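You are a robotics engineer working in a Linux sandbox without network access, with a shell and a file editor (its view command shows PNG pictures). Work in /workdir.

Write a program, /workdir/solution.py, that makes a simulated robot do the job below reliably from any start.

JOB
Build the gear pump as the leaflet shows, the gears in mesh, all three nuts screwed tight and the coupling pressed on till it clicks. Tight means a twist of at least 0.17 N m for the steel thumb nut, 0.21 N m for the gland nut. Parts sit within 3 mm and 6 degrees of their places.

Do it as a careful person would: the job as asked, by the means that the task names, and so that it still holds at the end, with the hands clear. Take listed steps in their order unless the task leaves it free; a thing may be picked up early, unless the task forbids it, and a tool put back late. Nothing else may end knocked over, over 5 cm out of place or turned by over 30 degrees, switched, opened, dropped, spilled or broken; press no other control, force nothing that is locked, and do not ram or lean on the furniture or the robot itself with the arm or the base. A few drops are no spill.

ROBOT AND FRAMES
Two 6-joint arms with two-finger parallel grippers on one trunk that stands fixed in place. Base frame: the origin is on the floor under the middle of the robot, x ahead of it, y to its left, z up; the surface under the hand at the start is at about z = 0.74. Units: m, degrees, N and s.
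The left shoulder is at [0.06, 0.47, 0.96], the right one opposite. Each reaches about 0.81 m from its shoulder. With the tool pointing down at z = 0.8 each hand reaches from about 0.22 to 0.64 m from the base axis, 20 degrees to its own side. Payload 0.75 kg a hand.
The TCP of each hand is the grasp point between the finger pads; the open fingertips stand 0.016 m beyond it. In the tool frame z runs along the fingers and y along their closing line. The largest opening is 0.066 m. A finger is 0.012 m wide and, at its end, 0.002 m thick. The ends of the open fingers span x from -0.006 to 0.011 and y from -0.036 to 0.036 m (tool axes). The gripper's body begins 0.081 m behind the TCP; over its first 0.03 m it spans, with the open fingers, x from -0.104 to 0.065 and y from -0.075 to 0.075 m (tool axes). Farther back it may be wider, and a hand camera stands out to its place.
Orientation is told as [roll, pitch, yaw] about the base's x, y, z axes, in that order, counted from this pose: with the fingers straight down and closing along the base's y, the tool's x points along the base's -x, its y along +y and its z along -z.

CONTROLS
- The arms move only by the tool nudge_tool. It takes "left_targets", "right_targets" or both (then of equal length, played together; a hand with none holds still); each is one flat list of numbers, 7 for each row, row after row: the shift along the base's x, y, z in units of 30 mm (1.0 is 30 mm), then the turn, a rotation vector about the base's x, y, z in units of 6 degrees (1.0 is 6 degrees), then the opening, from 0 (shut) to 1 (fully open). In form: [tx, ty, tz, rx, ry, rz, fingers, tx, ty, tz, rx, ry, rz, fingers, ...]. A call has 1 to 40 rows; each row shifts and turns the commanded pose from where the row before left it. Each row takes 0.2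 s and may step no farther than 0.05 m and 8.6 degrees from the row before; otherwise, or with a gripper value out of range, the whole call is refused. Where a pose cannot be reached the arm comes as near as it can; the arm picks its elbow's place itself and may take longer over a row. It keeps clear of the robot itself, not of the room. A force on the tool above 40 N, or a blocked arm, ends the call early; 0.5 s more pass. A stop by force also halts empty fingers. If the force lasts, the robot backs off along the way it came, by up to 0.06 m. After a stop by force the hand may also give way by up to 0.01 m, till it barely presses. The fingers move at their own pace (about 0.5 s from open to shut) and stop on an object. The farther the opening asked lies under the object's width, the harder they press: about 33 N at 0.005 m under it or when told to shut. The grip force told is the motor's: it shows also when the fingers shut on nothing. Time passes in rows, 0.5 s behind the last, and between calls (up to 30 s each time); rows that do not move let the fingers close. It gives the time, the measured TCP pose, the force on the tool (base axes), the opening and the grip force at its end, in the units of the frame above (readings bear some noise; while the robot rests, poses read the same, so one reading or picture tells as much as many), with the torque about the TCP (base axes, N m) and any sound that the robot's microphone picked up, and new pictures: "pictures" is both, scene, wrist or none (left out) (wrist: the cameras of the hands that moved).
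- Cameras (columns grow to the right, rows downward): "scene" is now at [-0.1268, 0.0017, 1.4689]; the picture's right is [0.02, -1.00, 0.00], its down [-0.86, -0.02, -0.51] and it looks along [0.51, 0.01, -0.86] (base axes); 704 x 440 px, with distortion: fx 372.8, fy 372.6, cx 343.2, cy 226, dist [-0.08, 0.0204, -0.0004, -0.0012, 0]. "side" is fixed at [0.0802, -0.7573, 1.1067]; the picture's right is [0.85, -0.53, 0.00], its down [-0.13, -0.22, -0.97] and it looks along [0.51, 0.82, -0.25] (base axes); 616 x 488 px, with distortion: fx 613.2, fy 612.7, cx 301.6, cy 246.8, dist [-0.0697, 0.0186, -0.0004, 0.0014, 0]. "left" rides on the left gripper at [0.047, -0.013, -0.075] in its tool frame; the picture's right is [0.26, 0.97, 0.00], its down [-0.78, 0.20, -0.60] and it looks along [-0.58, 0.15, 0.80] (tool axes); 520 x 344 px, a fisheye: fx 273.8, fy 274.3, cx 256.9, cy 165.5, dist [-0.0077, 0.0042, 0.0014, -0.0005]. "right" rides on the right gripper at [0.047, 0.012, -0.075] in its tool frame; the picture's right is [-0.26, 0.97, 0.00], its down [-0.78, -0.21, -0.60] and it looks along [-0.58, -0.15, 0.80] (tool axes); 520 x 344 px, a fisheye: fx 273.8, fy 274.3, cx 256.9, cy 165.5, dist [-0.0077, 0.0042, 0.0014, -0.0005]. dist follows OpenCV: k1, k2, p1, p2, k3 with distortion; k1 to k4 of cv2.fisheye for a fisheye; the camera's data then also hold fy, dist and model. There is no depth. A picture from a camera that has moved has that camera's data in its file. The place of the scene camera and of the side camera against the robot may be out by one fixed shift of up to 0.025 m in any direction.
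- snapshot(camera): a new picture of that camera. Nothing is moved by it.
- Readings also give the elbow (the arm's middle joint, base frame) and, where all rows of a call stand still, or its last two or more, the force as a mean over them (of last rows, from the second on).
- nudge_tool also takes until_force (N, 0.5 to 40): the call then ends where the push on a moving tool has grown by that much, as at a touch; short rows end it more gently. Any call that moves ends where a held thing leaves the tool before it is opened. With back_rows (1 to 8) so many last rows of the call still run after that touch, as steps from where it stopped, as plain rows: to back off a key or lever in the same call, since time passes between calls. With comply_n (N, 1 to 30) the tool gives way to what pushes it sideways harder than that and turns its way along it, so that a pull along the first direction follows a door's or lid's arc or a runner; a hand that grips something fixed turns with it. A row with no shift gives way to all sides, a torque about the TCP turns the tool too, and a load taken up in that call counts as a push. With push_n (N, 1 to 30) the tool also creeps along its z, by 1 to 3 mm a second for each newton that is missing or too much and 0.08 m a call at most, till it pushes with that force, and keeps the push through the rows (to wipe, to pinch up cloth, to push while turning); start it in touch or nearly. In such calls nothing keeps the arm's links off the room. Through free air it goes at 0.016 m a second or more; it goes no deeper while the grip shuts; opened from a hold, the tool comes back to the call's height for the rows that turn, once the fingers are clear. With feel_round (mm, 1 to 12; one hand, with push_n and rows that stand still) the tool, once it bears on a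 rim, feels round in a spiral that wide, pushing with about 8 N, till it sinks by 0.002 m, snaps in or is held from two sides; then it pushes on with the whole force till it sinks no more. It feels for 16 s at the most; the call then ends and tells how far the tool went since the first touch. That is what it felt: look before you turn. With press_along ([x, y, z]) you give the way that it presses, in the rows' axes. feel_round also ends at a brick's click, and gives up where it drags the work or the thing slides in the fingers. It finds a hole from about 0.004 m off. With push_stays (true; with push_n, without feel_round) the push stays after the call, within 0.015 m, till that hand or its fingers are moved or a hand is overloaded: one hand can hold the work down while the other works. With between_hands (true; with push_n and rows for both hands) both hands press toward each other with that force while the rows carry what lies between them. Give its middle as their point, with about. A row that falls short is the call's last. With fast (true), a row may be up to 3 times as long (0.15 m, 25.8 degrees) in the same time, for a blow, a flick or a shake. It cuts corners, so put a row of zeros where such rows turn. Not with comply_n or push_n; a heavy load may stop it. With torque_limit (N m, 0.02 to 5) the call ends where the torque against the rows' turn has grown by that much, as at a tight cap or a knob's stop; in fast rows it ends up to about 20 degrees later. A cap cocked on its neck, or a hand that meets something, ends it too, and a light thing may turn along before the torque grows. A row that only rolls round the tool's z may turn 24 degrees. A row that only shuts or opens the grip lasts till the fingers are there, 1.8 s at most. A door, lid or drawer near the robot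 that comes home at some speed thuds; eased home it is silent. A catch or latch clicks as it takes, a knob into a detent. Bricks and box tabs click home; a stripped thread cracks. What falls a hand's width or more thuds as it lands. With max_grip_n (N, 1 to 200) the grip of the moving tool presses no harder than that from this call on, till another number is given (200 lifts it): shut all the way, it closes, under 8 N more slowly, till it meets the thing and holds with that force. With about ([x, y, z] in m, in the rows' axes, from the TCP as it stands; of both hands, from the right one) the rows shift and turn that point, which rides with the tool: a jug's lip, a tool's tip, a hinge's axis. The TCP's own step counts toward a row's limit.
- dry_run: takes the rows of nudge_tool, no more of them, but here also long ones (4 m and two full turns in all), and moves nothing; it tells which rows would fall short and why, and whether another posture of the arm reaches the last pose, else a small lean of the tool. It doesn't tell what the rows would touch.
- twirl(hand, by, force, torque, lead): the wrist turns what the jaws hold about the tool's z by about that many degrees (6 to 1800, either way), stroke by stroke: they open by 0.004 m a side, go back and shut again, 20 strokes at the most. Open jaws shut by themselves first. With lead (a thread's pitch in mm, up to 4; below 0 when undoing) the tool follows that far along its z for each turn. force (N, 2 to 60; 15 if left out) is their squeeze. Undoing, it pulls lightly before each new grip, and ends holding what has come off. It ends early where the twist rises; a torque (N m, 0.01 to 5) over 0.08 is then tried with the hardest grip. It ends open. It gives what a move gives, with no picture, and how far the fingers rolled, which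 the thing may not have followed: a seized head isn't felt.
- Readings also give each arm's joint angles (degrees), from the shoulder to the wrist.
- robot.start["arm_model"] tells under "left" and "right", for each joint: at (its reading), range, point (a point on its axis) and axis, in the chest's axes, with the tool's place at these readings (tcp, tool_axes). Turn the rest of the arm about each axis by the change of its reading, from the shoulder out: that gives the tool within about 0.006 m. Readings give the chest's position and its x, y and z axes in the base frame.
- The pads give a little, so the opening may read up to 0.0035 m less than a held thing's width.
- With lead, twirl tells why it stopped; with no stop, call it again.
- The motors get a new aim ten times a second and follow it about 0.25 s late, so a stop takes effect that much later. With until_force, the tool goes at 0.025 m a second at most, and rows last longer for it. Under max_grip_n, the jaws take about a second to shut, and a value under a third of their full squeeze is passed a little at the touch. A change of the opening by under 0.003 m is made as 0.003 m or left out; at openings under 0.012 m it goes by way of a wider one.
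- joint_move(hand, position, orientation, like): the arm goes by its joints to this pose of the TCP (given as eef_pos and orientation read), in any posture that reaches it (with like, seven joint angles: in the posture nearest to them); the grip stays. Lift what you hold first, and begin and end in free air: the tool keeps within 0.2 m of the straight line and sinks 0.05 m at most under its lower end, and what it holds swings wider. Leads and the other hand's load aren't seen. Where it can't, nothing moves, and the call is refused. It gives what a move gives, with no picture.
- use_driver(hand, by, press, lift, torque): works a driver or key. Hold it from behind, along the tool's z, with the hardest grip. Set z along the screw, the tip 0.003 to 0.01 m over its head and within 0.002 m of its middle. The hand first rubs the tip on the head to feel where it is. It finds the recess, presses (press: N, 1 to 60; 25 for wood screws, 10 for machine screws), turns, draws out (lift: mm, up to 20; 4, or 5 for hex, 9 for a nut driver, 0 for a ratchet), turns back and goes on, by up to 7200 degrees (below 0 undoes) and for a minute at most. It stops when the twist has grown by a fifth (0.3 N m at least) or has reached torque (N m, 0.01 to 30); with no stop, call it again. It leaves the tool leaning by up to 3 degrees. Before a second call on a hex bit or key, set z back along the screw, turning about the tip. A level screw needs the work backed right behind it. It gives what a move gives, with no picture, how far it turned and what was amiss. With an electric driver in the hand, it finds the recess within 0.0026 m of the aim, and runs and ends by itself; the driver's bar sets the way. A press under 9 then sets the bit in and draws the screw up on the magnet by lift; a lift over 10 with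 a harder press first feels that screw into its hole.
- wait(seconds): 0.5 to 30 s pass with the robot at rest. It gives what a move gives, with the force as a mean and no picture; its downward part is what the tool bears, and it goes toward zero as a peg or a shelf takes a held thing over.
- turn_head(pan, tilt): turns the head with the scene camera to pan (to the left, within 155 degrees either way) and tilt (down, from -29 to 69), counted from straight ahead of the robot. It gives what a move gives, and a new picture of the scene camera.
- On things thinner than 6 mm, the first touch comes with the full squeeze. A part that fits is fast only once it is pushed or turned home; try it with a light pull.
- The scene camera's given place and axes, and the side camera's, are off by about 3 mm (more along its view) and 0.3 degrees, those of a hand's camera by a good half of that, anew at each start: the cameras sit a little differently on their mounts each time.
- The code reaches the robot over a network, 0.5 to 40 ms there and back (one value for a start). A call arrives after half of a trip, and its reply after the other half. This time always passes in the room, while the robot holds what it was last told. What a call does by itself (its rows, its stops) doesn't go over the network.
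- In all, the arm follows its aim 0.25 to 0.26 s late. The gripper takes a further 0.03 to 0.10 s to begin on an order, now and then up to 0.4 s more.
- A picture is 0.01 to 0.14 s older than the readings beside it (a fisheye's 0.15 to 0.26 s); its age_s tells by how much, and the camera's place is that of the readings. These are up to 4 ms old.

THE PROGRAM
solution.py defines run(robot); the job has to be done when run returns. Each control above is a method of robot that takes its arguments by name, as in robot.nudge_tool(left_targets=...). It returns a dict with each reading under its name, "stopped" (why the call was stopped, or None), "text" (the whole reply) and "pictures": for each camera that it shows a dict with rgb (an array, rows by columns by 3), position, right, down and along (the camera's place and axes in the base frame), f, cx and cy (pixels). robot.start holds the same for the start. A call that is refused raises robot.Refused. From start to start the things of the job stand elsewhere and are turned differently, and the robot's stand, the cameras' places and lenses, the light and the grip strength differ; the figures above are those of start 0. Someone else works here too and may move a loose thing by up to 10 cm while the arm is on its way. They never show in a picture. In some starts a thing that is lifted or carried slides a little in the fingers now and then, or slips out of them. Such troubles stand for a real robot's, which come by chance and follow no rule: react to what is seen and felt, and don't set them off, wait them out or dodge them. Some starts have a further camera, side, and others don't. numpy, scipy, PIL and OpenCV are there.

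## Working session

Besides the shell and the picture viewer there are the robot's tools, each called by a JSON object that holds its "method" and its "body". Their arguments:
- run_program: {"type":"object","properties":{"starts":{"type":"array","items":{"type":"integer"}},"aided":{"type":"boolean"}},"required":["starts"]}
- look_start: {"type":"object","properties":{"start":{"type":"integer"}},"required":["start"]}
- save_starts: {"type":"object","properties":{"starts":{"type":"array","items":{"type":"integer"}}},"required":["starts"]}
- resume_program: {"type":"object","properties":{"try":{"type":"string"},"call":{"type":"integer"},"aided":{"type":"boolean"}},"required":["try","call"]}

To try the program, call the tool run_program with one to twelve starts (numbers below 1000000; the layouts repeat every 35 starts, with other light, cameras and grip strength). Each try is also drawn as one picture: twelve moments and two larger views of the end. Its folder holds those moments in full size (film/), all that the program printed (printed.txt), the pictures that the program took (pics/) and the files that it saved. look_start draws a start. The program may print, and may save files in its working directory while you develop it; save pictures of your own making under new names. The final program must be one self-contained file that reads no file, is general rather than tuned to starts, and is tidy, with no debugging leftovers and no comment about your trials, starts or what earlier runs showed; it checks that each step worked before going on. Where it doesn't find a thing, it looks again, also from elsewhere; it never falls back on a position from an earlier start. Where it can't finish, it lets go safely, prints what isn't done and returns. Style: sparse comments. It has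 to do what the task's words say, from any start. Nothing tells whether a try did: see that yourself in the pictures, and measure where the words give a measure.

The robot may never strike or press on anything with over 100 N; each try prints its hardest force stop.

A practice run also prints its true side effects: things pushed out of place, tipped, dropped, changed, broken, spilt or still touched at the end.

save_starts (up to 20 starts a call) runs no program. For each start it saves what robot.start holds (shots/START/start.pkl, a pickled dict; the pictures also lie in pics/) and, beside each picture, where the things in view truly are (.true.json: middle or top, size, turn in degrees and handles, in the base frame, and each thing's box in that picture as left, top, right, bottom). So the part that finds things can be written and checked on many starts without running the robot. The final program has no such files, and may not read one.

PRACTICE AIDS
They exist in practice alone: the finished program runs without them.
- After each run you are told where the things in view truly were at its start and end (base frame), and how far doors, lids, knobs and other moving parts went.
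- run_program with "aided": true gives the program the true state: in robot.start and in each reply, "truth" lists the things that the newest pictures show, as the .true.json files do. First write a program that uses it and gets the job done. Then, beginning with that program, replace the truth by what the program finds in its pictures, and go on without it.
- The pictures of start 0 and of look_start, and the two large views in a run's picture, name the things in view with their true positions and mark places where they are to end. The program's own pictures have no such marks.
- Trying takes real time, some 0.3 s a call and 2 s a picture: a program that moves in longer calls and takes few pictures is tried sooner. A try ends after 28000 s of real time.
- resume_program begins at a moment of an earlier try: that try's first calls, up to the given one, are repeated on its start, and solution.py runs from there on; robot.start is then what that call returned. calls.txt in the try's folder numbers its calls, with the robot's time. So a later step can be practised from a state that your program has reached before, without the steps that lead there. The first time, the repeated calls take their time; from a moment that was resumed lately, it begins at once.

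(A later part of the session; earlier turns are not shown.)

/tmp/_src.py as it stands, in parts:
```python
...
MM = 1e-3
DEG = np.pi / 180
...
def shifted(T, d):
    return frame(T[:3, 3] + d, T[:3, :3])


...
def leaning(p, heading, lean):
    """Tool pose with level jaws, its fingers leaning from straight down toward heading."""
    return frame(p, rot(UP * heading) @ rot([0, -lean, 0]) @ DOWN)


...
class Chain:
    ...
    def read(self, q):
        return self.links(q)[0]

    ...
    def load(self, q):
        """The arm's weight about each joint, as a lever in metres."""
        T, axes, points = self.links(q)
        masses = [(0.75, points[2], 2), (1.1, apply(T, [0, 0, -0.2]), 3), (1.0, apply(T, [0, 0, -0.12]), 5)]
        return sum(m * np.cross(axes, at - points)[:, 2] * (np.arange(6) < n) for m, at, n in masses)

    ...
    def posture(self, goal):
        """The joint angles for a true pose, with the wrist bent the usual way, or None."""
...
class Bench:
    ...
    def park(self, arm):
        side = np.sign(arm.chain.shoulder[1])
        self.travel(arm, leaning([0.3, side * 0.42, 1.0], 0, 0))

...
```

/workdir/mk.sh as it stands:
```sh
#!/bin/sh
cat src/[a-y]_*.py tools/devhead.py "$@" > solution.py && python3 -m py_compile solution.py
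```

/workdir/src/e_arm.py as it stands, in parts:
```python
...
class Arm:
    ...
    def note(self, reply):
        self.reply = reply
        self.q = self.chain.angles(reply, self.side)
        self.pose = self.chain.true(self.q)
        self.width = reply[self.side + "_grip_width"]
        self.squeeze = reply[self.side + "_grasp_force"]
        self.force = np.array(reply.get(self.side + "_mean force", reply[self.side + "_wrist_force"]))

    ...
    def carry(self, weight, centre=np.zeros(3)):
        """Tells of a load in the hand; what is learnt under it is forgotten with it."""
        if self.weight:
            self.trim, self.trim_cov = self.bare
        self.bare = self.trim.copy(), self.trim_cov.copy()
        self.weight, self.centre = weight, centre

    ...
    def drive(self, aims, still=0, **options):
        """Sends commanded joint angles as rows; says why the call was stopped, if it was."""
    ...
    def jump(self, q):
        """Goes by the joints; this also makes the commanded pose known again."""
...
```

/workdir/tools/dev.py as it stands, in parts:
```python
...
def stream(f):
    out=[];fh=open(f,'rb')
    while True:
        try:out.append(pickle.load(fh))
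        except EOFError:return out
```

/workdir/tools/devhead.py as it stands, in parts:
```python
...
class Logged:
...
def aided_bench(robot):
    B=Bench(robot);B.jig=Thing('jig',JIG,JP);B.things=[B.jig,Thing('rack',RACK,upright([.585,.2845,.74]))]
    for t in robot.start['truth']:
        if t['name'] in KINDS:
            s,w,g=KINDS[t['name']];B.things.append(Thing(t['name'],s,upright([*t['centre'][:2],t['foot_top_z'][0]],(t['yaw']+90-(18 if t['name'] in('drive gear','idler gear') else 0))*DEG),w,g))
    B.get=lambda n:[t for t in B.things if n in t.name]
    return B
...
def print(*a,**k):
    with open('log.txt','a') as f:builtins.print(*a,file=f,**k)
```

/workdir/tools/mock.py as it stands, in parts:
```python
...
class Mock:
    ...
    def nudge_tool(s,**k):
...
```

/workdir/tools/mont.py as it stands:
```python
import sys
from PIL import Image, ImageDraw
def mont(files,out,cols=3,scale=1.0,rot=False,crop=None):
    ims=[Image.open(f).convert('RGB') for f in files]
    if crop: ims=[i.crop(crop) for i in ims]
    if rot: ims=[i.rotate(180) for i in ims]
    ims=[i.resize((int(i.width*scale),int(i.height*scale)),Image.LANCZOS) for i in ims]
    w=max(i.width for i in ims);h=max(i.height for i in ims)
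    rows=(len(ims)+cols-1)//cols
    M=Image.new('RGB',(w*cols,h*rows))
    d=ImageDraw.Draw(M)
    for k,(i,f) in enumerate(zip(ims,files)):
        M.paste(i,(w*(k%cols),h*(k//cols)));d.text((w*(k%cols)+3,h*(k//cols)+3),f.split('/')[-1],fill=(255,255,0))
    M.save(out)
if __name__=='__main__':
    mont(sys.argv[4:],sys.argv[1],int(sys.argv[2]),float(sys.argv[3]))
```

```bash
cd /workdir; tail -60 runs/040_start0/log.txt; tail -40 runs/040_start0/calls.txt | cut -c1-220
```

```text
  turn   #670 t1128 [1.8 0.  0.4] lag -0.1 F [ -9. -11.   2.] M [0.32, 0.09, 0.12] 20.3 32.8 ([0.0, 0.0], 144.0, 0, [69.0, 89.0])
  turn   #674 t1135 [ 2.2 -0.1 -0.2] lag 0.0 F [ -8. -10.   2.] M [0.31, 0.12, 0.13] 20.6 33.2 ([0.0, 0.0], 78.0, 0, [69.0, 89.0])
   fit steel thumb nut [ 0.19 -0.11 -0.   -0.   -0.14  0.  ] 0.71 68 pic 13
     seen [ 0.19 -0.11 69.33 -0.   -0.14  0.  ]
  turn   #679 t1143 [ 1.2  0.  -0.4] lag -0.1 F [-10. -12.   2.] M [0.33, -0.04, 0.12] 20.9 33.0 ([0.0, 0.0], 7.0, 0, [69.0, 89.0])
  turn   #683 t1150 [ 1.4  0.1 -0.9] lag -0.1 F [ -9. -12.   1.] M [0.28, 0.03, 0.08] 20.3 33.4 ([0.0, 0.0], -66.0, 0, [69.0, 89.0])
  turn   #687 t1158 [ 1.3 -0.1 -0.5] lag -0.1 F [-6. -9.  0.] M [0.36, -0.03, 0.08] 20.6 33.0 ([0.0, 0.0], -132.0, 0, [69.0, 89.0])
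  turn   #691 t1164 [ 0.1 -0.1 -0.8] lag 0.3 F [ -8. -10.   1.] M [0.23, -0.1, 0.11] 20.9 32.9 ([0.0, 0.0], 159.0, 0, [68.0, 88.0])
   fit steel thumb nut [ 0.31 -0.13  0.02 -0.05 -0.14 -0.  ] 0.72 69 pic 14
     seen [ 0.31 -0.13 68.57 -0.05 -0.14 -0.  ]
  turn   #696 t1172 [ 0.2 -0.2 -1.1] lag 0.1 F [ -9. -12.   2.] M [0.32, 0.1, 0.1] 20.3 33.1 ([0.0, 0.0], 84.0, 0, [68.0, 88.0])
  turn   #700 t1179 [-0.4 -0.4 -0. ] lag 0.3 F [-7. -9.  1.] M [0.22, 0.07, 0.09] 20.6 33.2 ([0.0, 0.0], 17.0, 0, [68.0, 88.0])
  turn   #704 t1186 [-0.8  0.1  0.4] lag 1.6 F [ -8. -12.   2.] M [0.27, 0.03, 0.39] 20.6 33.4 ([0.0, 0.0], -34.0, 0, [68.0, 88.0])
   fit steel thumb nut [ 0.1   0.05  0.08 -0.03 -0.14  0.  ] 0.79 76 pic 15
     seen [ 0.1   0.05 68.08 -0.03 -0.14  0.  ]
  turn   #709 t1194 [0.4 0.1 0.3] lag 1.4 F [ -9. -13.   2.] M [0.28, -0.02, 0.35] 20.6 32.9 ([0.0, 0.0], -37.0, 0, [68.0, 88.0])
   fit steel thumb nut [ 0.19 -0.08  0.19 -0.01 -0.13  0.  ] 0.77 74 pic 16
     seen [ 0.19 -0.08 68.19 -0.01 -0.13  0.  ]
  turn   #714 t1202 [-0.4 -0.2 -0. ] lag 1.0 F [ -8. -12.   2.] M [0.23, 0.02, 0.34] 20.6 33.3 ([0.0, 0.0], -37.0, 0, [68.0, 88.0])
   fit steel thumb nut [ 0.39 -0.26 -0.04 -0.1  -0.16 -0.  ] 0.76 72 pic 17
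     seen [ 0.39 -0.26 67.96 -0.1  -0.16 -0.  ]
  turn   #719 t1210 [0.9 0.1 0.8] lag 0.9 F [ -7. -11.   1.] M [0.19, 0.07, 0.3] 20.6 32.9 ([0.0, 0.0], -38.0, 0, [68.0, 88.0])
   fit steel thumb nut [ 0.15 -0.16  0.15 -0.04 -0.17  0.  ] 0.76 73 pic 18
     seen [ 0.15 -0.16 68.15 -0.04 -0.17  0.  ]
  turn   #724 t1218 [0.6 0.2 0.3] lag 1.0 F [-10. -13.   3.] M [0.19, 0.05, 0.32] 20.6 33.0 ([0.0, 0.0], -38.0, 0, [68.0, 88.0])
   fit steel thumb nut [ 0.44 -0.11  0.11  0.   -0.18 -0.  ] 0.78 76 pic 19
     seen [ 0.44 -0.11 68.11  0.   -0.18 -0.  ]
  turn   #729 t1226 [ 0.5 -0.1  0.7] lag 1.0 F [ -8. -12.   1.] M [0.28, 0.05, 0.32] 20.3 32.7 ([0.0, 0.0], -39.0, 0, [68.0, 88.0])
   fit steel thumb nut [ 0.13 -0.18  0.24 -0.14 -0.09  0.  ] 0.74 72 pic 20
     seen [ 0.13 -0.18 68.24 -0.14 -0.09  0.  ]
STATE nuts call 732
relay [ 0.3  -0.08] 0.22144105994394359 25.0 -32.192844671985426 -13.660714099670468
   fit gland nut [ 0.03 -1.09 -1.29  0.    0.    0.39] 0.8 109 pic 21
   fit gland nut [ 0.65 -0.46 -0.36 -0.02  0.03  0.02] 0.71 116 pic 22
   fit gland nut [ 0.07 -0.19  0.   -0.05  0.01  0.09] 0.76 133 pic 23
  shut     #742 t1243 [-1.62 -1.37 -1.59] [-0.26  0.12  0.11] F [-1. -1.  3.] w 29.0 33.2
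   # 743 nudge_tool stopped in row 7 (right hand): the held thing left the tool; the commanded pose is now the measured one | stopped in row 7 (right hand): the held thing left the tool; the commanded pose is now the measured one
  put      #749 t1255 [-0.32 -0.02 -2.48] [ 0.12 -0.03 -0.14] F [1. 1. 2.] w 0.0 25.5
STATE relayed call 754
gland nut 0.287717104535725 -3.8045228557642514
   fit gland nut [ 0.37 -1.06  0.08  0.   -0.   -0.01] 0.06 7 pic 24
   fit gland nut [-0.69 -0.62 -0.03  0.   -0.    0.01] 0.07 11 pic 25
   fit gland nut [ 0.02 -0.2   0.51  0.01  0.01  0.01] 0.07 10 pic 26
  shut     #763 t1278 [-1.53 -0.06 -3.41] [ 0.25 -0.16 -0.31] F [-1.  4.  3.] w 0.0 26.3
   fit held gland nut [-0.09  0.08 -0.17 -0.27 -0.31 -0.  ] 0.06 3 pic 27
   fit held gland nut [-0.2   0.13 -0.43 -0.39 -0.48 -0.  ] 0.25 15 pic 28
   down18 #771 [-4.2 -6.3 17.3] [-0.1 -0.2 -0.7] 2.0
   down10 #772 [-1.4 -6.6 12.7] [-0.4 -0.5 -0.4] 3.0
   down5  #773 [-4.3 -7.3  5. ] [-0.2  0.1 -0.6] 2.0
   down0  #774 [-1.9 -6.   3.1] [-0.7 -0.4 -0.4] 3.0
   down-4 #775 [-3.6 -5.9 -2.7] [-0.2 -0.  -0.1] 2.0
([-214.0, -262.0], -77.0, 0, [0.0, 20.0])
   rake   #777 [-3.1 -6.7 -4. ] [-0.2  0.  -0.4] 2.0
   down-10 #779 [ -2.  -10.8  -8.4] [-0.4 -0.1 -0.5] 3.0
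([-214.0, -262.0], -77.0, 0, [0.0, 20.0])
   down-16 #781 [ -3.1 -11.  -15.3] [-0.1 -0.1 -0.2] 2.0
([-214.0, -262.0], -77.0, 0, [0.0, 20.0])
   down-22 #783 [ -3.1 -12.4 -22.8] [-0.   0.  -0.7] 3.0
([-214.0, -262.0], -77.0, 0, [0.0, 20.0])
STATE gland_on call 783
744 1246.4 s joint_move
745 1248.1 s nudge_tool
746 1250.2 s nudge_tool
747 1252.4 s nudge_tool
748 1253.7 s nudge_tool
749 1255.2 s nudge_tool
750 1256.1 s nudge_tool
751 1258.0 s nudge_tool
752 1259.1 s nudge_tool
753 1260.2 s nudge_tool
754 1264.0 s nudge_tool
755 1269.3 s nudge_tool
756 1270.8 s nudge_tool
757 1271.5 s nudge_tool
758 1272.8 s nudge_tool
759 1273.9 s nudge_tool
760 1274.6 s nudge_tool
761 1276.0 s nudge_tool
762 1276.7 s nudge_tool
763 1277.7 s nudge_tool
764 1279.6 s nudge_tool
765 1280.9 s nudge_tool
766 1281.6 s nudge_tool
767 1283.4 s nudge_tool
768 1286.8 s nudge_tool
769 1288.3 s nudge_tool
770 1289.0 s nudge_tool
771 1290.6 s nudge_tool
772 1292.1 s nudge_tool
773 1293.6 s nudge_tool
774 1295.0 s nudge_tool
775 1296.6 s nudge_tool
776 1297.3 s nudge_tool
777 1299.6 s nudge_tool
778 1301.1 s nudge_tool
779 1301.8 s nudge_tool
780 1303.6 s nudge_tool
781 1304.3 s nudge_tool
782 1306.1 s nudge_tool
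783 1306.8 s nudge_tool
```

```bash
cd /workdir/tools; cat dl.py; python3 dl.py 040_start0 755 783 2>&1 | cut -c1-230 | head -50; cd ..; python3 - <<'E'
import pickle,numpy as np
np.set_printoptions(precision=2,suppress=True,linewidth=200)
for r,n in (('036','cover'),('038','snug'),('039','seal'),('040','nuts'),('040','gland_on')):
    st=pickle.load(open(f'runs/{r}_start0/state_{n}.pkl','rb'))
    for s,(d,c) in st['arms'].items():print(r,n,s,np.degrees(d['trim']),d.get('weight'),d['lost'])
E
```

```text
from dev import *
run=sys.argv[1];a=int(sys.argv[2]) if len(sys.argv)>2 else 0;b=int(sys.argv[3]) if len(sys.argv)>3 else 10**9
for d in stream(f'/workdir/runs/{run}/drive.pkl'):
    if a<=d['n']<=b:print(d['n'],d['side'][0],d['by'][:5],d['rows'],'p',((d['pose'][:3,3]-[.575,.03,.74])/MM).round(0),'q',(d['q'][:3]/DEG).round(1),'lead',((d['aim']-d['q'])/DEG).round(2),'band',(d['m'][1]/DEG).round(2),(d['h'][1]/DEG).round(2),'F',d['F'].round(0),d['stop'] or '')
755 l track 23 p [-285. -116.  151.] q [79.2 48.2 55.5] lead [-0.59 -1.3   0.55 -0.67 -0.42  0.12] band -1.67 0.99 F [-1.  4.  2.] 
756 l track 5 p [-296. -113.   73.] q [80.3 53.8 60.2] lead [-0.46 -1.07  0.87 -0.61 -0.37  0.08] band -1.67 0.99 F [ 1. -3.  3.] 
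757 l look 0 p [-296. -113.   73.] q [80.4 53.8 60.3] lead [-0.48 -1.08  0.8  -0.54 -0.31  0.07] band -1.67 0.99 F [ 0. -2.  3.] 
758 l track 3 p [-284. -113.   57.] q [79.1 56.2 58.8] lead [-0.6  -1.15  0.04 -0.61 -0.37 -0.3 ] band -1.68 1.0 F [-3. 13.  4.] 
759 l track 3 p [-285. -113.   43.] q [79.2 57.7 58.6] lead [-0.75 -1.14  0.82 -0.66 -0.74  0.3 ] band -1.68 1.0 F [-1.  4.  5.] 
760 l look 0 p [-285. -113.   43.] q [79.2 57.7 58.6] lead [-0.75 -1.14  0.79 -0.64 -0.69  0.32] band -1.7 1.0 F [-1.  3.  3.] 
761 l slide 4 p [-281. -112.   28.] q [78.8 59.4 58.6] lead [-0.66 -1.29  1.01 -0.58 -0.48  0.21] band -1.7 1.0 F [-1. -1.  3.] 
762 l look 0 p [-281. -112.   27.] q [78.7 59.4 58.6] lead [-0.64 -1.3   1.   -0.58 -0.47  0.21] band -1.7 1.0 F [-1. -1.  3.] 
763 l grip 0 p [-281. -110.   24.] q [78.8 59.5 59. ] lead [-0.69 -1.44  0.61 -0.29 -0.39 -0.21] band -1.7 1.0 F [-1.  4.  3.] 
764 l track 7 p [-288. -113.   44.] q [79.5 57.2 59.6] lead [-0.65 -2.72  0.02  0.    0.35 -0.7 ] band -1.67 1.03 F [  2. -17.  -7.] 
765 l track 4 p [-294. -116.   73.] q [80.1 53.9 60.2] lead [-0.48 -2.66 -0.32  0.17  0.56 -1.  ] band -1.67 1.03 F [  2. -16.  -6.] 
766 l look 0 p [-294. -115.   73.] q [80.1 53.9 60.3] lead [-0.48 -2.6  -0.44  0.16  0.53 -1.02] band -1.69 1.03 F [  3. -17.  -6.] 
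767 l track 6 p [-300. -116.  180.] q [80.8 45.1 55.8] lead [-0.59 -2.34 -1.46  0.16  0.35 -0.89] band -1.67 1.02 F [ 1. -2. -5.] 
768 l track 14 p [-12.  17. 178.] q [39.7 40.8 64. ] lead [-0.33 -1.93 -1.94  0.31  1.03 -0.45] band -1.66 1.02 F [ 13. -10.  -2.] 
769 l track 5 p [-14.  15. 145.] q [39.9 43.3 65.9] lead [-0.55 -0.09 -1.53  0.05  0.35 -0.23] band -1.67 1.02 F [-1.  0.  3.] 
770 l look 0 p [-14.  15. 145.] q [39.9 43.3 65.9] lead [-0.54 -0.09 -1.58  0.04  0.41 -0.26] band -1.67 1.02 F [-1.  0.  4.] 
771 l track 5 p [-11.  14. 137.] q [39.8 44.5 65. ] lead [-0.46 -0.26 -1.77 -0.29  0.64  0.19] band -1.68 1.03 F [-11.   9.   2.] 
772 l track 5 p [ -9.  12. 133.] q [39.9 45.3 64.7] lead [-0.56 -0.36 -1.1   0.14  0.21 -0.26] band -1.67 1.03 F [-4.  4.  3.] 
773 l track 5 p [-12.  13. 125.] q [39.9 45.6 65.4] lead [-0.52 -0.22 -1.13 -0.11  0.16 -0.13] band -1.62 1.03 F [-6.  5.  2.] 
774 l track 4 p [ -9.  13. 123.] q [39.8 45.9 65.4] lead [-0.4  -0.13 -1.36 -0.59  0.44  0.34] band -1.62 1.03 F [0. 1. 3.] 
775 l track 5 p [-10.  14. 117.] q [39.9 46.3 65.6] lead [-0.51 -0.17 -1.4   0.2   0.28 -0.58] band -1.62 1.03 F [-8.  6.  2.] 
776 l look 0 p [-11.  14. 117.] q [39.9 46.3 65.6] lead [-0.51 -0.17 -1.4   0.23  0.28 -0.56] band -1.62 1.03 F [-7.  6.  2.] 
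777 l slide 9 p [-11.  13. 116.] q [39.9 46.6 65.4] lead [-0.83 -0.05 -1.78  0.2   0.48 -0.65] band -1.62 1.03 F [-9.  7.  2.] 
778 l track 5 p [-13.   9. 112.] q [40.3 47.1 65.4] lead [-0.58 -0.2  -1.38 -0.33  0.19 -0.02] band -1.62 1.03 F [-4.  3.  3.] 
779 l look 0 p [-12.   9. 112.] q [40.3 47.1 65.4] lead [-0.54 -0.22 -1.36 -0.42  0.21  0.09] band -1.62 1.03 F [-2.  2.  3.] 
780 l track 6 p [-14.   9. 105.] q [40.5 47.6 65.8] lead [-0.53 -0.03 -1.81  0.28  0.43 -0.6 ] band -1.62 1.03 F [-8.  8.  1.] 
781 l look 0 p [-13.   9. 105.] q [40.5 47.6 65.8] lead [-0.52 -0.03 -1.82  0.46  0.44 -0.73] band -1.62 1.03 F [-6.  6.  2.] 
782 l track 6 p [-14.   8.  98.] q [40.5 48.2 65.9] lead [-0.52 -0.24 -1.47  0.    0.09 -0.04] band -1.62 1.03 F [-9.  6.  3.] 
783 l look 0 p [-14.   8.  97.] q [40.5 48.3 65.8] lead [-0.51 -0.36 -1.42  0.    0.06 -0.03] band -1.63 1.03 F [-9.  7.  3.] 
036 cover left [ 0.13 -0.14  0.17  0.04 -0.    0.06 -0.05  0.08  0.08  0.07 -0.01  0.1 ] 0 False
036 cover right [-0.02  0.08 -0.16  0.1  -0.01  0.06 -0.01 -0.    0.15  0.04  0.03  0.02] 0 False
038 snug left [-0.11 -0.09  0.24 -0.31  0.04  0.26 -0.06  0.08  0.08  0.09  0.01  0.11] 0.5 False
038 snug right [-0.02  0.08 -0.16  0.1  -0.01  0.06 -0.01 -0.    0.15  0.04  0.03  0.02] 0 False
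039 seal left [-0.04 -0.29  0.05  0.02  0.04 -0.13 -0.06  0.08  0.08  0.07  0.01  0.09] 0.05 False
039 seal right [-0.02  0.08 -0.16  0.1  -0.01  0.06 -0.01 -0.    0.15  0.04  0.03  0.02] 0 False
040 nuts left [-0.04 -0.28  0.05  0.01  0.03 -0.15 -0.06  0.08  0.08  0.07  0.    0.09] 0.05 False
040 nuts right [ 0.01  0.12 -0.25  0.1   0.01  0.1  -0.01 -0.    0.16  0.03  0.04  0.03] 0 False
040 gland_on left [ 0.11 -0.1   0.11  0.05  0.02 -0.12 -0.05  0.08  0.09  0.07 -0.    0.11] 0.8 False
040 gland_on right [ 0.01  0.06 -0.16  0.13  0.1   0.1   0.   -0.01  0.15  0.03  0.07  0.06] 0 False
```

```bash
cd /workdir; python3 tools/mont.py /tmp/m.png 3 0.5 runs/040_start0/dbg/02[1-6].jpg; grep -n "#" runs/040_start0/log.txt | grep -v "turn " | head -30 | cut -c1-250
```

```text
6:  shut     #558 t941 [ 0.48  0.45 -1.02] [0.02 0.05 0.31] F [-2. -8.  4.] w 20.6 33.1
9:   near   #567 [-3.5 -0.3  1.9] [ 0.  -0.2  0.3] 3.0
10:   land   #568 [-1.4 -0.7 -0.8] [ 0.1 -0.4  0.2] 3.0
11:   rake   #569 [ 0.6 -0.1 -2.1] [ 0.2 -0.5  0.2] 2.0
12:   press  #570 [ 0.6 -0.2 -6.1] [0.2 0.1 0.2] 6.0
13:   in     #571 [ 0.7 -0.2 -6.1] [0.2 0.1 0.2] 7.0
85:  shut     #742 t1243 [-1.62 -1.37 -1.59] [-0.26  0.12  0.11] F [-1. -1.  3.] w 29.0 33.2
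86:   # 743 nudge_tool stopped in row 7 (right hand): the held thing left the tool; the commanded pose is now the measured one | stopped in row 7 (right hand): the held thing left the tool; the commanded pose is now the measured one
87:  put      #749 t1255 [-0.32 -0.02 -2.48] [ 0.12 -0.03 -0.14] F [1. 1. 2.] w 0.0 25.5
93:  shut     #763 t1278 [-1.53 -0.06 -3.41] [ 0.25 -0.16 -0.31] F [-1.  4.  3.] w 0.0 26.3
96:   down18 #771 [-4.2 -6.3 17.3] [-0.1 -0.2 -0.7] 2.0
97:   down10 #772 [-1.4 -6.6 12.7] [-0.4 -0.5 -0.4] 3.0
98:   down5  #773 [-4.3 -7.3  5. ] [-0.2  0.1 -0.6] 2.0
99:   down0  #774 [-1.9 -6.   3.1] [-0.7 -0.4 -0.4] 3.0
100:   down-4 #775 [-3.6 -5.9 -2.7] [-0.2 -0.  -0.1] 2.0
102:   rake   #777 [-3.1 -6.7 -4. ] [-0.2  0.  -0.4] 2.0
103:   down-10 #779 [ -2.  -10.8  -8.4] [-0.4 -0.1 -0.5] 3.0
105:   down-16 #781 [ -3.1 -11.  -15.3] [-0.1 -0.1 -0.2] 2.0
107:   down-22 #783 [ -3.1 -12.4 -22.8] [-0.   0.  -0.7] 3.0
```

```bash
cd /workdir/tools; python3 dl.py 039_start0 2>&1 | cut -c1-200 | awk '{print}' | cut -c1-175 | head -70; grep -n "#" ../runs/039_start0/log.txt | grep -i stop | cut -c1-250
```

```text
484 l grip 0 p [-3. 53. 94.] q [46.1 55.1 52.7] lead [-0.15 -2.66  0.26 -0.53 -0.31  0.22] band -1.6 1.04 F [ 2. -2. -5.] 
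485 l track 6 p [-2. 54. 94.] q [42.7 48.4 66. ] lead [-0.09 -2.79  0.79 -0.71 -0.54  0.36] band -1.55 1.01 F [ 12. -12.  -4.] 
486 l grip 0 p [-2. 54. 94.] q [42.7 48.3 66. ] lead [-0.09 -2.77  0.79 -0.72 -0.62  0.24] band -1.54 1.01 F [ 9. -8. -1.] 
487 l track 18 p [-3. 56. 94.] q [37.5 45.1 72.2] lead [-0.31 -2.61  0.72  0.93 -0.96 -2.58] band -1.51 0.99 F [10. -8. -1.] 
488 l grip 0 p [-3. 55. 93.] q [37.4 45.1 72.7] lead [-0.27 -2.53  0.27  0.39 -0.28 -0.7 ] band -1.51 0.99 F [10. -8. -5.] 
489 l track 8 p [-3. 54. 93.] q [42.8 48.4 66.2] lead [-0.17 -2.79  0.74 -0.71 -0.69  0.42] band -1.54 1.01 F [ 12. -12.  -4.] 
490 l grip 0 p [-3. 54. 93.] q [42.7 48.2 66.5] lead [-0.12 -2.59  0.36 -0.63 -0.32  0.24] band -1.54 1.01 F [ 12. -11.  -2.] 
491 l track 17 p [-3. 56. 93.] q [37.3 45.1 72.5] lead [-0.21 -2.56  0.51  0.15 -0.78 -1.5 ] band -1.51 0.99 F [10. -8.  0.] 
492 l grip 0 p [-3. 56. 93.] q [37.3 45.1 72.5] lead [-0.21 -2.54  0.51  0.16 -0.79 -0.57] band -1.51 0.99 F [ 8. -6. -4.] 
493 l track 8 p [-4. 53. 92.] q [42.9 48.4 66.2] lead [-0.35 -2.85  0.66 -0.34 -0.62  0.11] band -1.54 1.01 F [ 11. -12.  -5.] 
494 l grip 0 p [-4. 54. 92.] q [42.8 48.2 66.5] lead [-0.19 -2.67  0.39 -0.52 -0.42  0.15] band -1.54 1.01 F [ 11. -11.  -2.] 
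495 l track 17 p [-3. 56. 92.] q [37.3 45.2 72.6] lead [-0.2  -2.64  0.41  0.25 -0.49 -1.86] band -1.51 0.99 F [ 5. -4.  0.] 
496 l grip 0 p [-4. 55. 92.] q [37.4 45.2 72.5] lead [-0.31 -2.63  0.43  0.22 -0.56 -0.51] band -1.51 0.99 F [ 7. -5. -5.] 
497 l track 8 p [-4. 53. 92.] q [42.9 48.3 66.5] lead [-0.29 -2.69  0.41 -0.22 -0.32 -0.16] band -1.54 1.01 F [ 12. -11.  -5.] 
498 l grip 0 p [-4. 55. 93.] q [42.8 48.2 66.5] lead [-0.18 -2.61  0.42 -0.7  -0.59  0.25] band -1.54 1.01 F [ 6. -5. -3.] 
499 l track 17 p [-3. 56. 93.] q [37.3 45.  72.7] lead [-0.21 -2.51  0.25  0.13 -0.45 -1.69] band -1.51 0.99 F [ 6. -6. -0.] 
500 l grip 0 p [-4. 56. 93.] q [37.3 45.  72.8] lead [-0.2  -2.47  0.19 -0.01 -0.43 -0.34] band -1.51 0.99 F [10. -8. -5.] 
501 l track 8 p [-5. 53. 91.] q [43.  48.2 66.9] lead [-0.4  -2.6   0.04  0.06 -0.23 -0.57] band -1.54 1.01 F [ 11. -12.  -4.] 
502 l grip 0 p [-5. 55. 92.] q [42.8 48.  66.9] lead [-0.23 -2.48 -0.01 -0.55 -0.32  0.11] band -1.54 1.01 F [ 7. -5. -3.] 
503 l track 17 p [-4. 56. 92.] q [37.4 45.1 72.6] lead [-0.3  -2.6   0.36  0.93 -0.75 -2.72] band -1.51 0.99 F [10. -7. -0.] 
504 l grip 0 p [-4. 56. 92.] q [37.4 45.1 72.6] lead [-0.3  -2.59  0.35  0.61 -0.74 -0.91] band -1.51 0.99 F [ 9. -8. -5.] 
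505 l track 8 p [-4. 53. 92.] q [42.9 48.4 66.5] lead [-0.36 -2.79  0.41  0.09 -0.38 -0.66] band -1.54 1.01 F [ 12. -12.  -6.] 
506 l grip 0 p [-4. 55. 92.] q [42.8 48.2 66.7] lead [-0.17 -2.6   0.23 -0.7  -0.4   0.14] band -1.54 1.01 F [ 9. -8. -2.] 
507 l track 17 p [-3. 56. 92.] q [37.4 45.1 72.7] lead [-0.24 -2.59  0.22  0.56 -0.36 -2.  ] band -1.51 0.99 F [ 14. -10.  -1.] 
508 l grip 0 p [-5. 56. 91.] q [37.5 45.1 72.9] lead [-0.31 -2.52  0.12  0.37 -0.56 -0.91] band -1.51 0.99 F [10. -8. -5.] 
509 l track 7 p [ -6.  55. 120.] q [37.7 42.3 71.9] lead [-0.31 -2.58 -0.5   0.16 -0.31 -0.38] band -1.5 0.99 F [ 0. -1. -7.] 
510 l look 0 p [ -7.  55. 120.] q [37.7 42.3 71.8] lead [-0.35 -2.57 -0.43  0.15 -0.42 -0.4 ] band -1.46 0.96 F [ 1. -1. -6.] 
511 l track 2 p [-12.  48. 150.] q [38.5 39.8 70.2] lead [-0.7  -2.4  -0.7   0.63 -0.33 -1.16] band -1.45 0.96 F [ 1. -1. -6.] 
512 l track 16 p [-104.  152.  147.] q [20.7 33.4 82.9] lead [-0.58 -0.59 -0.11  0.61  0.56 -0.32] band -1.31 0.89 F [ 1. -1.  3.] 
513 l track 6 p [-99. 163.  67.] q [19.3 41.9 84.8] lead [-0.61 -0.83  0.63  0.68 -0.2  -0.75] band -1.34 0.9 F [ 2. -1.  3.] 
514 l look 0 p [-99. 163.  66.] q [19.2 42.  85. ] lead [-0.56 -0.87  0.45  0.51  0.01 -0.69] band -1.34 0.9 F [ 2. -1.  3.] 
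515 l track 2 p [-103.  151.   52.] q [20.9 43.8 84.6] lead [-0.63 -0.68 -0.28  0.96 -0.2  -1.14] band -1.35 0.9 F [-8.  4.  3.] 
516 l track 4 p [-103.  151.   38.] q [20.8 45.4 84.6] lead [-0.72 -0.55  0.29  0.73  0.08 -0.87] band -1.35 0.9 F [-0.  0.  4.] 
517 l look 0 p [-103.  151.   38.] q [20.8 45.4 84.6] lead [-0.71 -0.58  0.26  0.64  0.19 -0.78] band -1.37 0.9 F [1. 0. 3.] 
518 l slide 4 p [-104.  154.   20.] q [20.6 47.5 84.6] lead [-0.86 -0.77 -0.08  0.58  0.36 -0.61] band -1.37 0.9 F [-2.  1.  4.] 
519 l look 0 p [-104.  154.   20.] q [20.6 47.5 84.7] lead [-0.86 -0.78 -0.1   0.55  0.39 -0.63] band -1.37 0.9 F [-2.  1.  3.] 
520 l grip 0 p [-104.  154.   20.] q [20.5 47.6 84.6] lead [-0.83 -0.82 -0.07  0.46  0.35 -0.59] band -1.37 0.9 F [-2.  1.  4.] 
521 l track 7 p [-107.  151.   38.] q [21.1 45.  85.4] lead [-0.46 -2.26 -0.23  0.1   0.78 -0.27] band -1.37 0.9 F [11. -3. -6.] 
522 l track 4 p [-111.  149.   67.] q [21.5 41.1 86.3] lead [-0.33 -2.1  -0.56  0.06  0.77  0.12] band -1.39 0.9 F [ 9. -4. -6.] 
523 l look 0 p [-111.  149.   67.] q [21.6 41.1 86.3] lead [-0.35 -2.07 -0.58  0.23  0.76 -0.07] band -1.4 0.9 F [ 8. -3. -6.] 
524 l track 6 p [-114.  145.  180.] q [22.1 29.7 82.2] lead [-0.42 -1.99 -1.24  0.2   0.75 -0.09] band -1.37 0.88 F [ 1. -0. -5.] 
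525 l track 15 p [ -6.  11. 179.] q [39.7 41.8 62.9] lead [-0.28 -0.98 -0.23 -0.07 -0.88 -0.32] band -1.56 0.98 F [-10.   8.  -0.] 
526 l track 5 p [ -6.  12. 150.] q [39.7 43.6 65.2] lead [-0.47 -0.76  0.35  0.09 -0.91 -0.43] band -1.6 0.98 F [ 1. -1.  4.] 
527 l track 4 p [ -6.  11. 140.] q [39.7 44.4 65.9] lead [-0.52 -0.79  0.22  0.11 -0.49 -0.6 ] band -1.6 0.98 F [0. 0. 4.] 
528 l look 0 p [ -6.  12. 140.] q [39.7 44.5 65.9] lead [-0.5  -0.83  0.2   0.11 -0.47 -0.6 ] band -1.61 0.98 F [ 2. -1.  4.] 
529 l track 4 p [ -5.  12. 134.] q [39.6 46.  62.9] lead [-0.4  -0.86 -0.53 -0.24 -0.05 -0.09] band -1.63 0.99 F [-12.   9.   1.] 
530 l track 4 p [ -4.  13. 130.] q [39.5 46.5 62.8] lead [-0.44 -0.55  0.27  0.13 -0.74 -0.36] band -1.65 0.99 F [-10.   8.   6.] 
531 l slide 7 p [ -2.  12. 130.] q [39.4 46.7 62.5] lead [-0.58 -0.38 -0.11  0.14 -0.27 -0.33] band -1.65 0.99 F [-12.   8.   7.] 
532 l slide 7 p [  0.  14. 122.] q [39.  47.7 62. ] lead [-0.43 -0.99 -0.19  0.05 -0.17 -0.26] band -1.66 1.0 F [-9.  7.  1.] 
533 l look 0 p [  0.  14. 122.] q [39.  47.7 61.9] lead [-0.43 -1.01 -0.15  0.05 -0.2  -0.26] band -1.66 1.0 F [-9.  7.  2.] 
534 l track 2 p [  0.  13. 121.] q [39.2 47.8 62.1] lead [-0.01 -1.76  0.31 -0.76 -0.5   0.66] band -1.66 1.0 F [ 8. -6.  0.] 
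535 l look 0 p [ -0.  13. 121.] q [39.2 47.8 62.2] lead [-0.02 -1.74  0.26 -0.76 -0.47  0.66] band -1.66 1.0 F [ 7. -5.  1.] 
536 l track 6 p [ -0.  13. 113.] q [39.3 48.4 62.7] lead [ 0.06 -0.5  -0.33 -0.42 -0.13  0.12] band -1.66 1.0 F [1. 0. 3.] 
537 l look 0 p [ -0.  13. 112.] q [39.3 48.4 62.7] lead [ 0.05 -0.53 -0.34 -0.32 -0.11  0.03] band -1.66 1.0 F [ 1. -0.  3.] 
538 l track 4 p [ -0.  14. 105.] q [39.3 49.1 63. ] lead [-0.02 -0.58 -0.05 -0.13 -0.42 -0.46] band -1.66 1.0 F [ 3. -2.  4.] 
539 l look 0 p [ -0.  14. 105.] q [39.3 49.1 63. ] lead [-0.02 -0.6  -0.05 -0.12 -0.42 -0.42] band -1.66 1.0 F [ 2. -1.  4.] 
540 l track 4 p [  0.  13. 101.] q [39.3 49.5 63.1] lead [-0.04 -0.53  0.09  0.08 -0.29 -0.1 ] band -1.66 1.0 F [ 2. -2.  6.] 
541 l look 0 p [  0.  13. 101.] q [39.3 49.5 63.1] lead [-0.05 -0.53  0.09  0.09 -0.25 -0.06] band -1.66 1.0 F [ 2. -1.  6.] 
542 l track 5 p [  1.  13. 101.] q [39.3 49.6 63. ] lead [-0.03  0.09 -1.02 -0.09 -0.3   0.04] band -1.66 1.0 F [-15.  13.  10.] 
543 l look 0 p [  1.  12. 101.] q [39.3 49.6 63. ] lead [-0.04  0.08 -1.01 -0.07 -0.29  0.03] band -1.66 1.0 F [-16.  14.  10.] 
544 l grip 0 p [  0.  13. 100.] q [39.3 49.6 63. ] lead [-0.06  0.09 -0.97  0.03 -0.59  0.05] band -1.66 1.0 F [-4.  3.  1.] 
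545 l track 3 p [ -1.  11. 102.] q [39.5 49.4 63. ] lead [-0.23 -2.84 -0.9  -0.01  0.32 -0.35] band -1.66 1.0 F [ 3. -3. -6.] 
546 l track 4 p [-17.  22. 125.] q [39.7 43.3 70.2] lead [-0.27 -2.56 -0.32  0.29  0.14 -0.69] band -1.63 0.97 F [ 12. -11.  -4.] 
547 l look 0 p [-18.  22. 124.] q [39.7 43.3 70.3] lead [-0.27 -2.52 -0.4   0.29  0.13 -0.69] band -1.63 0.97 F [ 13. -10.  -4.] 
```

View /tmp/m.png

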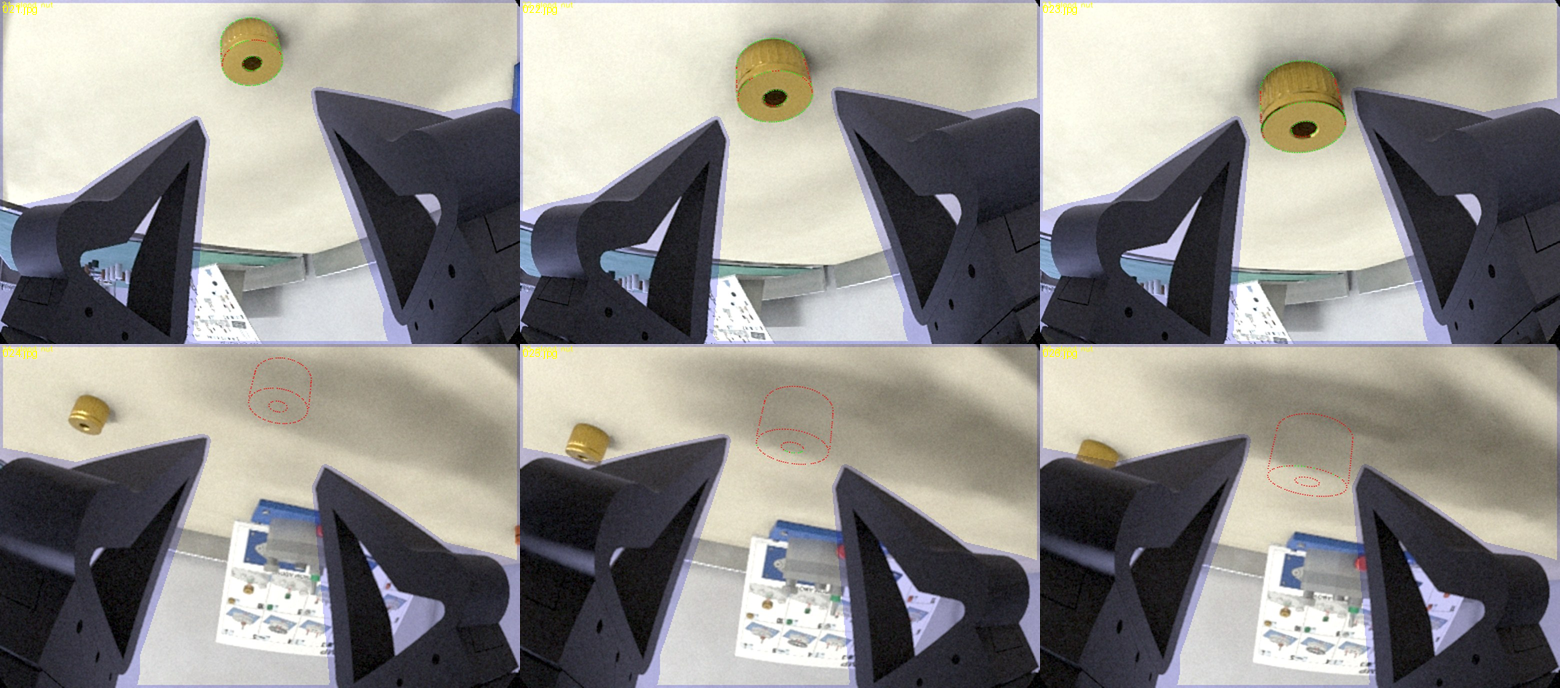

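```bash
cd /workdir/tools; cat > /tmp/drift.py <<'E'
import sys;sys.path.insert(0,'/workdir/tools')
from dev import *
import glob
for run in ('037_start0','038_start0','039_start0','040_start0','033_start0','023_start0','023_start2','023_start3'):
    D=list(stream(f'/workdir/runs/{run}/drive.pkl'))
    for side in('left','right'):
        d=[x for x in D if x['side']==side and x['by']=='track']
        if len(d)<5:continue
        print(run,side,' '.join('%d:%.2f'%(np.mean([x['n'] for x in d[k:k+6]]),np.mean([(x['aim']-x['q'])[0]/DEG for x in d[k:k+6]])) for k in range(0,len(d),6)))
E
python3 /tmp/drift.py; grep -c joint_move ../runs/04*/calls.txt ../runs/039*/calls.txt; grep joint_move ../runs/040_start0/calls.txt
```

```text
037_start0 left 303:0.13 313:0.32 324:0.08 335:0.09 348:0.08 355:0.17
038_start0 left 365:0.11 377:0.12 389:0.12 401:0.03 413:0.03 425:-0.07 437:-0.18 449:-0.27 461:-0.27 473:-0.27 488:-0.07 506:-0.11 520:-0.14
039_start0 left 490:-0.22 502:-0.30 512:-0.59 524:-0.42 534:-0.14 544:-0.17
040_start0 left 687:-0.56 767:-0.51 775:-0.52 782:-0.52
040_start0 right 554:0.14 564:0.25 575:0.27 588:0.32 601:0.26 614:0.17 626:0.23 639:0.25 652:0.23 665:0.20 677:0.17 690:0.18 703:0.19 718:0.12 731:0.18 742:-0.12 751:-0.04
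033_start0 left 192:0.21 203:0.19 212:0.11 220:0.08 232:0.12 240:0.23 248:0.18
023_start0 left 9:-0.06 20:-0.05 31:0.04 43:0.10 55:0.07 67:0.05 78:0.02 89:-0.11 102:-0.03 113:-0.04 125:-0.03 136:0.00
023_start0 right 121:-0.13 151:-0.06
023_start2 left 9:0.05 20:0.01 31:0.10 43:0.08 55:0.03 67:0.05 78:0.22 89:-0.06 101:0.01 113:0.04 125:0.06
023_start2 right 112:0.01
023_start3 left 9:0.11 20:-0.04 31:-0.14 43:-0.05 55:0.02 68:0.05 79:0.08 90:0.14 105:0.09 116:0.01 127:0.14 136:0.18
023_start3 right 119:0.05
../runs/040_start0/calls.txt:3
../runs/039_start0/calls.txt:2
1 1.0 s joint_move
3 5.6 s joint_move
744 1246.4 s joint_move
```

```bash
cd /workdir/tools; cat > /tmp/drift.py <<'E'
import sys;sys.path.insert(0,'/workdir/tools')
from dev import *
for run,side,a,b in (('038_start0','left',360,470),('040_start0','right',572,700)):
    D=[x for x in stream(f'/workdir/runs/{run}/drive.pkl') if x['side']==side and x['by']=='track' and a<x['n']<b]
    for par in (0,1):
        d=D[par::2];L=np.array([(x['aim']-x['q'])/DEG for x in d]);print(run,par,len(d),'rows',d[0]['rows'])
        print((L[:,0]).round(2).tolist())
        for lag in(1,2,4,8,12):print('   lag',lag,np.sqrt(((L[lag:]-L[:-lag])**2).mean(0)).round(2))
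E
python3 /tmp/drift.py
```

```text
038_start0 0 27 rows 14
[0.27, 0.26, 0.31, 0.37, 0.25, 0.3, 0.25, 0.33, 0.27, 0.21, 0.19, 0.15, 0.19, 0.16, 0.13, 0.07, 0.14, 0.13, -0.03, 0.06, 0.01, -0.05, -0.15, -0.18, -0.02, -0.12, -0.09]
   lag 1 [0.07 0.3  0.6  0.24 0.39 0.33]
   lag 2 [0.08 0.27 0.55 0.21 0.35 0.32]
   lag 4 [0.1  0.35 0.71 0.22 0.45 0.34]
   lag 8 [0.17 0.33 0.66 0.2  0.41 0.34]
   lag 12 [0.24 0.35 0.64 0.24 0.48 0.24]
038_start0 1 27 rows 13
[-0.19, -0.05, -0.12, -0.1, 0.03, -0.02, -0.04, -0.07, -0.19, -0.09, -0.1, -0.05, -0.12, -0.12, -0.2, -0.3, -0.27, -0.44, -0.37, -0.33, -0.41, -0.45, -0.4, -0.47, -0.45, -0.45, -0.48]
   lag 1 [0.08 0.27 0.46 0.22 0.4  0.46]
   lag 2 [0.09 0.26 0.45 0.16 0.4  0.56]
   lag 4 [0.13 0.3  0.54 0.2  0.52 0.72]
   lag 8 [0.19 0.38 0.64 0.24 0.54 1.07]
   lag 12 [0.29 0.38 0.64 0.21 0.71 1.29]
040_start0 0 30 rows 10
[0.1, 0.08, 0.17, 0.15, 0.21, 0.15, 0.01, 0.19, -0.04, 0.02, -0.12, 0.07, -0.01, 0.05, 0.11, 0.12, 0.1, -0.01, -0.05, 0.08, 0.01, 0.07, -0.03, -0.09, -0.01, 0.01, 0.04, 0.07, 0.11, 0.06]
   lag 1 [0.09 0.29 0.58 0.36 0.32 0.4 ]
   lag 2 [0.09 0.32 0.67 0.43 0.35 0.5 ]
   lag 4 [0.12 0.33 0.68 0.49 0.34 0.57]
   lag 8 [0.12 0.34 0.71 0.44 0.36 0.54]
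   lag 12 [0.08 0.44 0.89 0.47 0.39 0.56]
040_start0 1 29 rows 10
[0.31, 0.43, 0.41, 0.56, 0.43, 0.43, 0.35, 0.4, 0.52, 0.34, 0.29, 0.41, 0.42, 0.42, 0.46, 0.34, 0.35, 0.5, 0.51, 0.38, 0.35, 0.38, 0.42, 0.43, 0.34, 0.35, 0.28, 0.28, 0.31]
   lag 1 [0.08 0.23 0.53 0.37 0.46 0.35]
   lag 2 [0.11 0.31 0.67 0.44 0.55 0.42]
   lag 4 [0.09 0.27 0.55 0.38 0.4  0.46]
   lag 8 [0.12 0.31 0.65 0.37 0.47 0.4 ]
   lag 12 [0.11 0.37 0.73 0.38 0.54 0.43]
```

```bash
cd /workdir
cat > exp27.py <<'E'
def run(robot):
    robot=Logged(robot);B=aided_bench(robot);L=B.left
    B.park(B.right)
    G=leaning([.5,.1,.95],-40*DEG,30*DEG);L.jump(L.chain.posture(G))
    def rows(R,**k):
        L.note(robot.nudge_tool(left_targets=[float(v) for r in R for v in(*r,1)],**k))
    def say(t):print(t,((L.aim-L.q)/DEG).round(2),((L.chain.read(L.q)[:3,3]-L.chain.read(L.aim)[:3,3])/MM).round(1))
    e=np.eye(6)
    def test(name,R,n,**k):
        L.jump(L.chain.posture(shifted(G,[0,.01,0])));L.jump(L.chain.posture(G));say('sync')
        for _ in range(n):rows(R,**k);say(name)
    test('2dec',[e[1]*.104]*30+[e[1]*-.52]*6,3)
    test('3dec',[e[1]*.1004]*30+[e[1]*-.502]*6,5)
    test('rot2dec',[e[5]*.104]*30+[e[5]*-.52]*6,3)
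    test('big',[e[2]*1.2]*2+[e[1]*1.2]*2+[e[2]*-1.2]*2+[e[1]*-1.2]*2,5)
    test('tiny',[e[1]*.004]*35+[e[1]*-.14],3)
    test('mixed',[e[1]*.004+e[5]*.5]*15+[e[5]*-.5]*15+[e[1]*-.06],5)
    test('torque',[e[1]*.2-e[5]*1.2]*6+[e[5]*1.2-e[1]*.2]*6,5,torque_limit=1.)
E
./mk.sh exp27.py && python3 tools/mock.py 0 && tail -3 /tmp/mock/log.txt
```

```text
torque [ 0.11 -1.34 -0.77 -0.05 -0.29  0.1 ] [ -2.8   3.7 -19.2]
torque [ 0.11 -1.34 -0.77 -0.05 -0.29  0.1 ] [ -2.8   3.7 -19.2]
torque [ 0.11 -1.34 -0.77 -0.05 -0.29  0.1 ] [ -2.8   3.7 -19.2]
```

{"method": "run_program", "body": {"starts": [0], "aided": true}}

```text
start 0: the program ran to its end; ended at 184 s after 46 calls; force stops 0; side effects: none; picture: runs/041_start0/film.png
truly, at the start (base frame, m): dowel pin middle [0.585, 0.25, 0.76], turned -90.0 degrees; dowel pin middle [0.585, 0.202, 0.76], turned -90.0 degrees; carbon bush middle [0.416, 0.087, 0.747], turned -119.0 degrees; carbon bush middle [0.363, 0.126, 0.747], turned -54.0 degrees; gear case middle [0.494, -0.177, 0.748], turned -93.0 degrees; drive gear middle [0.585, 0.364, 0.785], turned -79.0 degrees; idler gear middle [0.585, 0.304, 0.766], turned -79.0 degrees; pump cover middle [0.658, -0.192, 0.752], turned -77.0 degrees; shaft seal middle [0.473, 0.183, 0.747], turned -88.0 degrees; steel thumb nut middle [0.388, -0.088, 0.75], turned -84.0 degrees; steel thumb nut middle [0.313, -0.071, 0.75], turned -68.0 degrees; gland nut middle [0.362, -0.218, 0.75], turned -69.0 degrees; shaft coupling middle [0.389, 0.285, 0.752], turned -64.0 degrees
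truly, at the end (base frame, m): dowel pin middle [0.585, 0.25, 0.76], turned -90.0 degrees; dowel pin middle [0.585, 0.202, 0.76], turned -90.0 degrees; carbon bush middle [0.416, 0.087, 0.747], turned -119.0 degrees; carbon bush middle [0.363, 0.126, 0.747], turned -54.0 degrees; gear case middle [0.494, -0.177, 0.748], turned -93.0 degrees; drive gear middle [0.585, 0.364, 0.785], turned -79.0 degrees; idler gear middle [0.585, 0.304, 0.766], turned -79.0 degrees; pump cover middle [0.658, -0.192, 0.752], turned -77.0 degrees; shaft seal middle [0.473, 0.183, 0.747], turned -88.0 degrees; steel thumb nut middle [0.388, -0.088, 0.75], turned -84.0 degrees; steel thumb nut middle [0.313, -0.071, 0.75], turned -68.0 degrees; gland nut middle [0.362, -0.218, 0.75], turned -69.0 degrees; shaft coupling middle [0.389, 0.285, 0.752], turned -64.0 degrees; gear pump leaflet middle [0.759, 0.129, 0.873], turned -86.0 degrees
```

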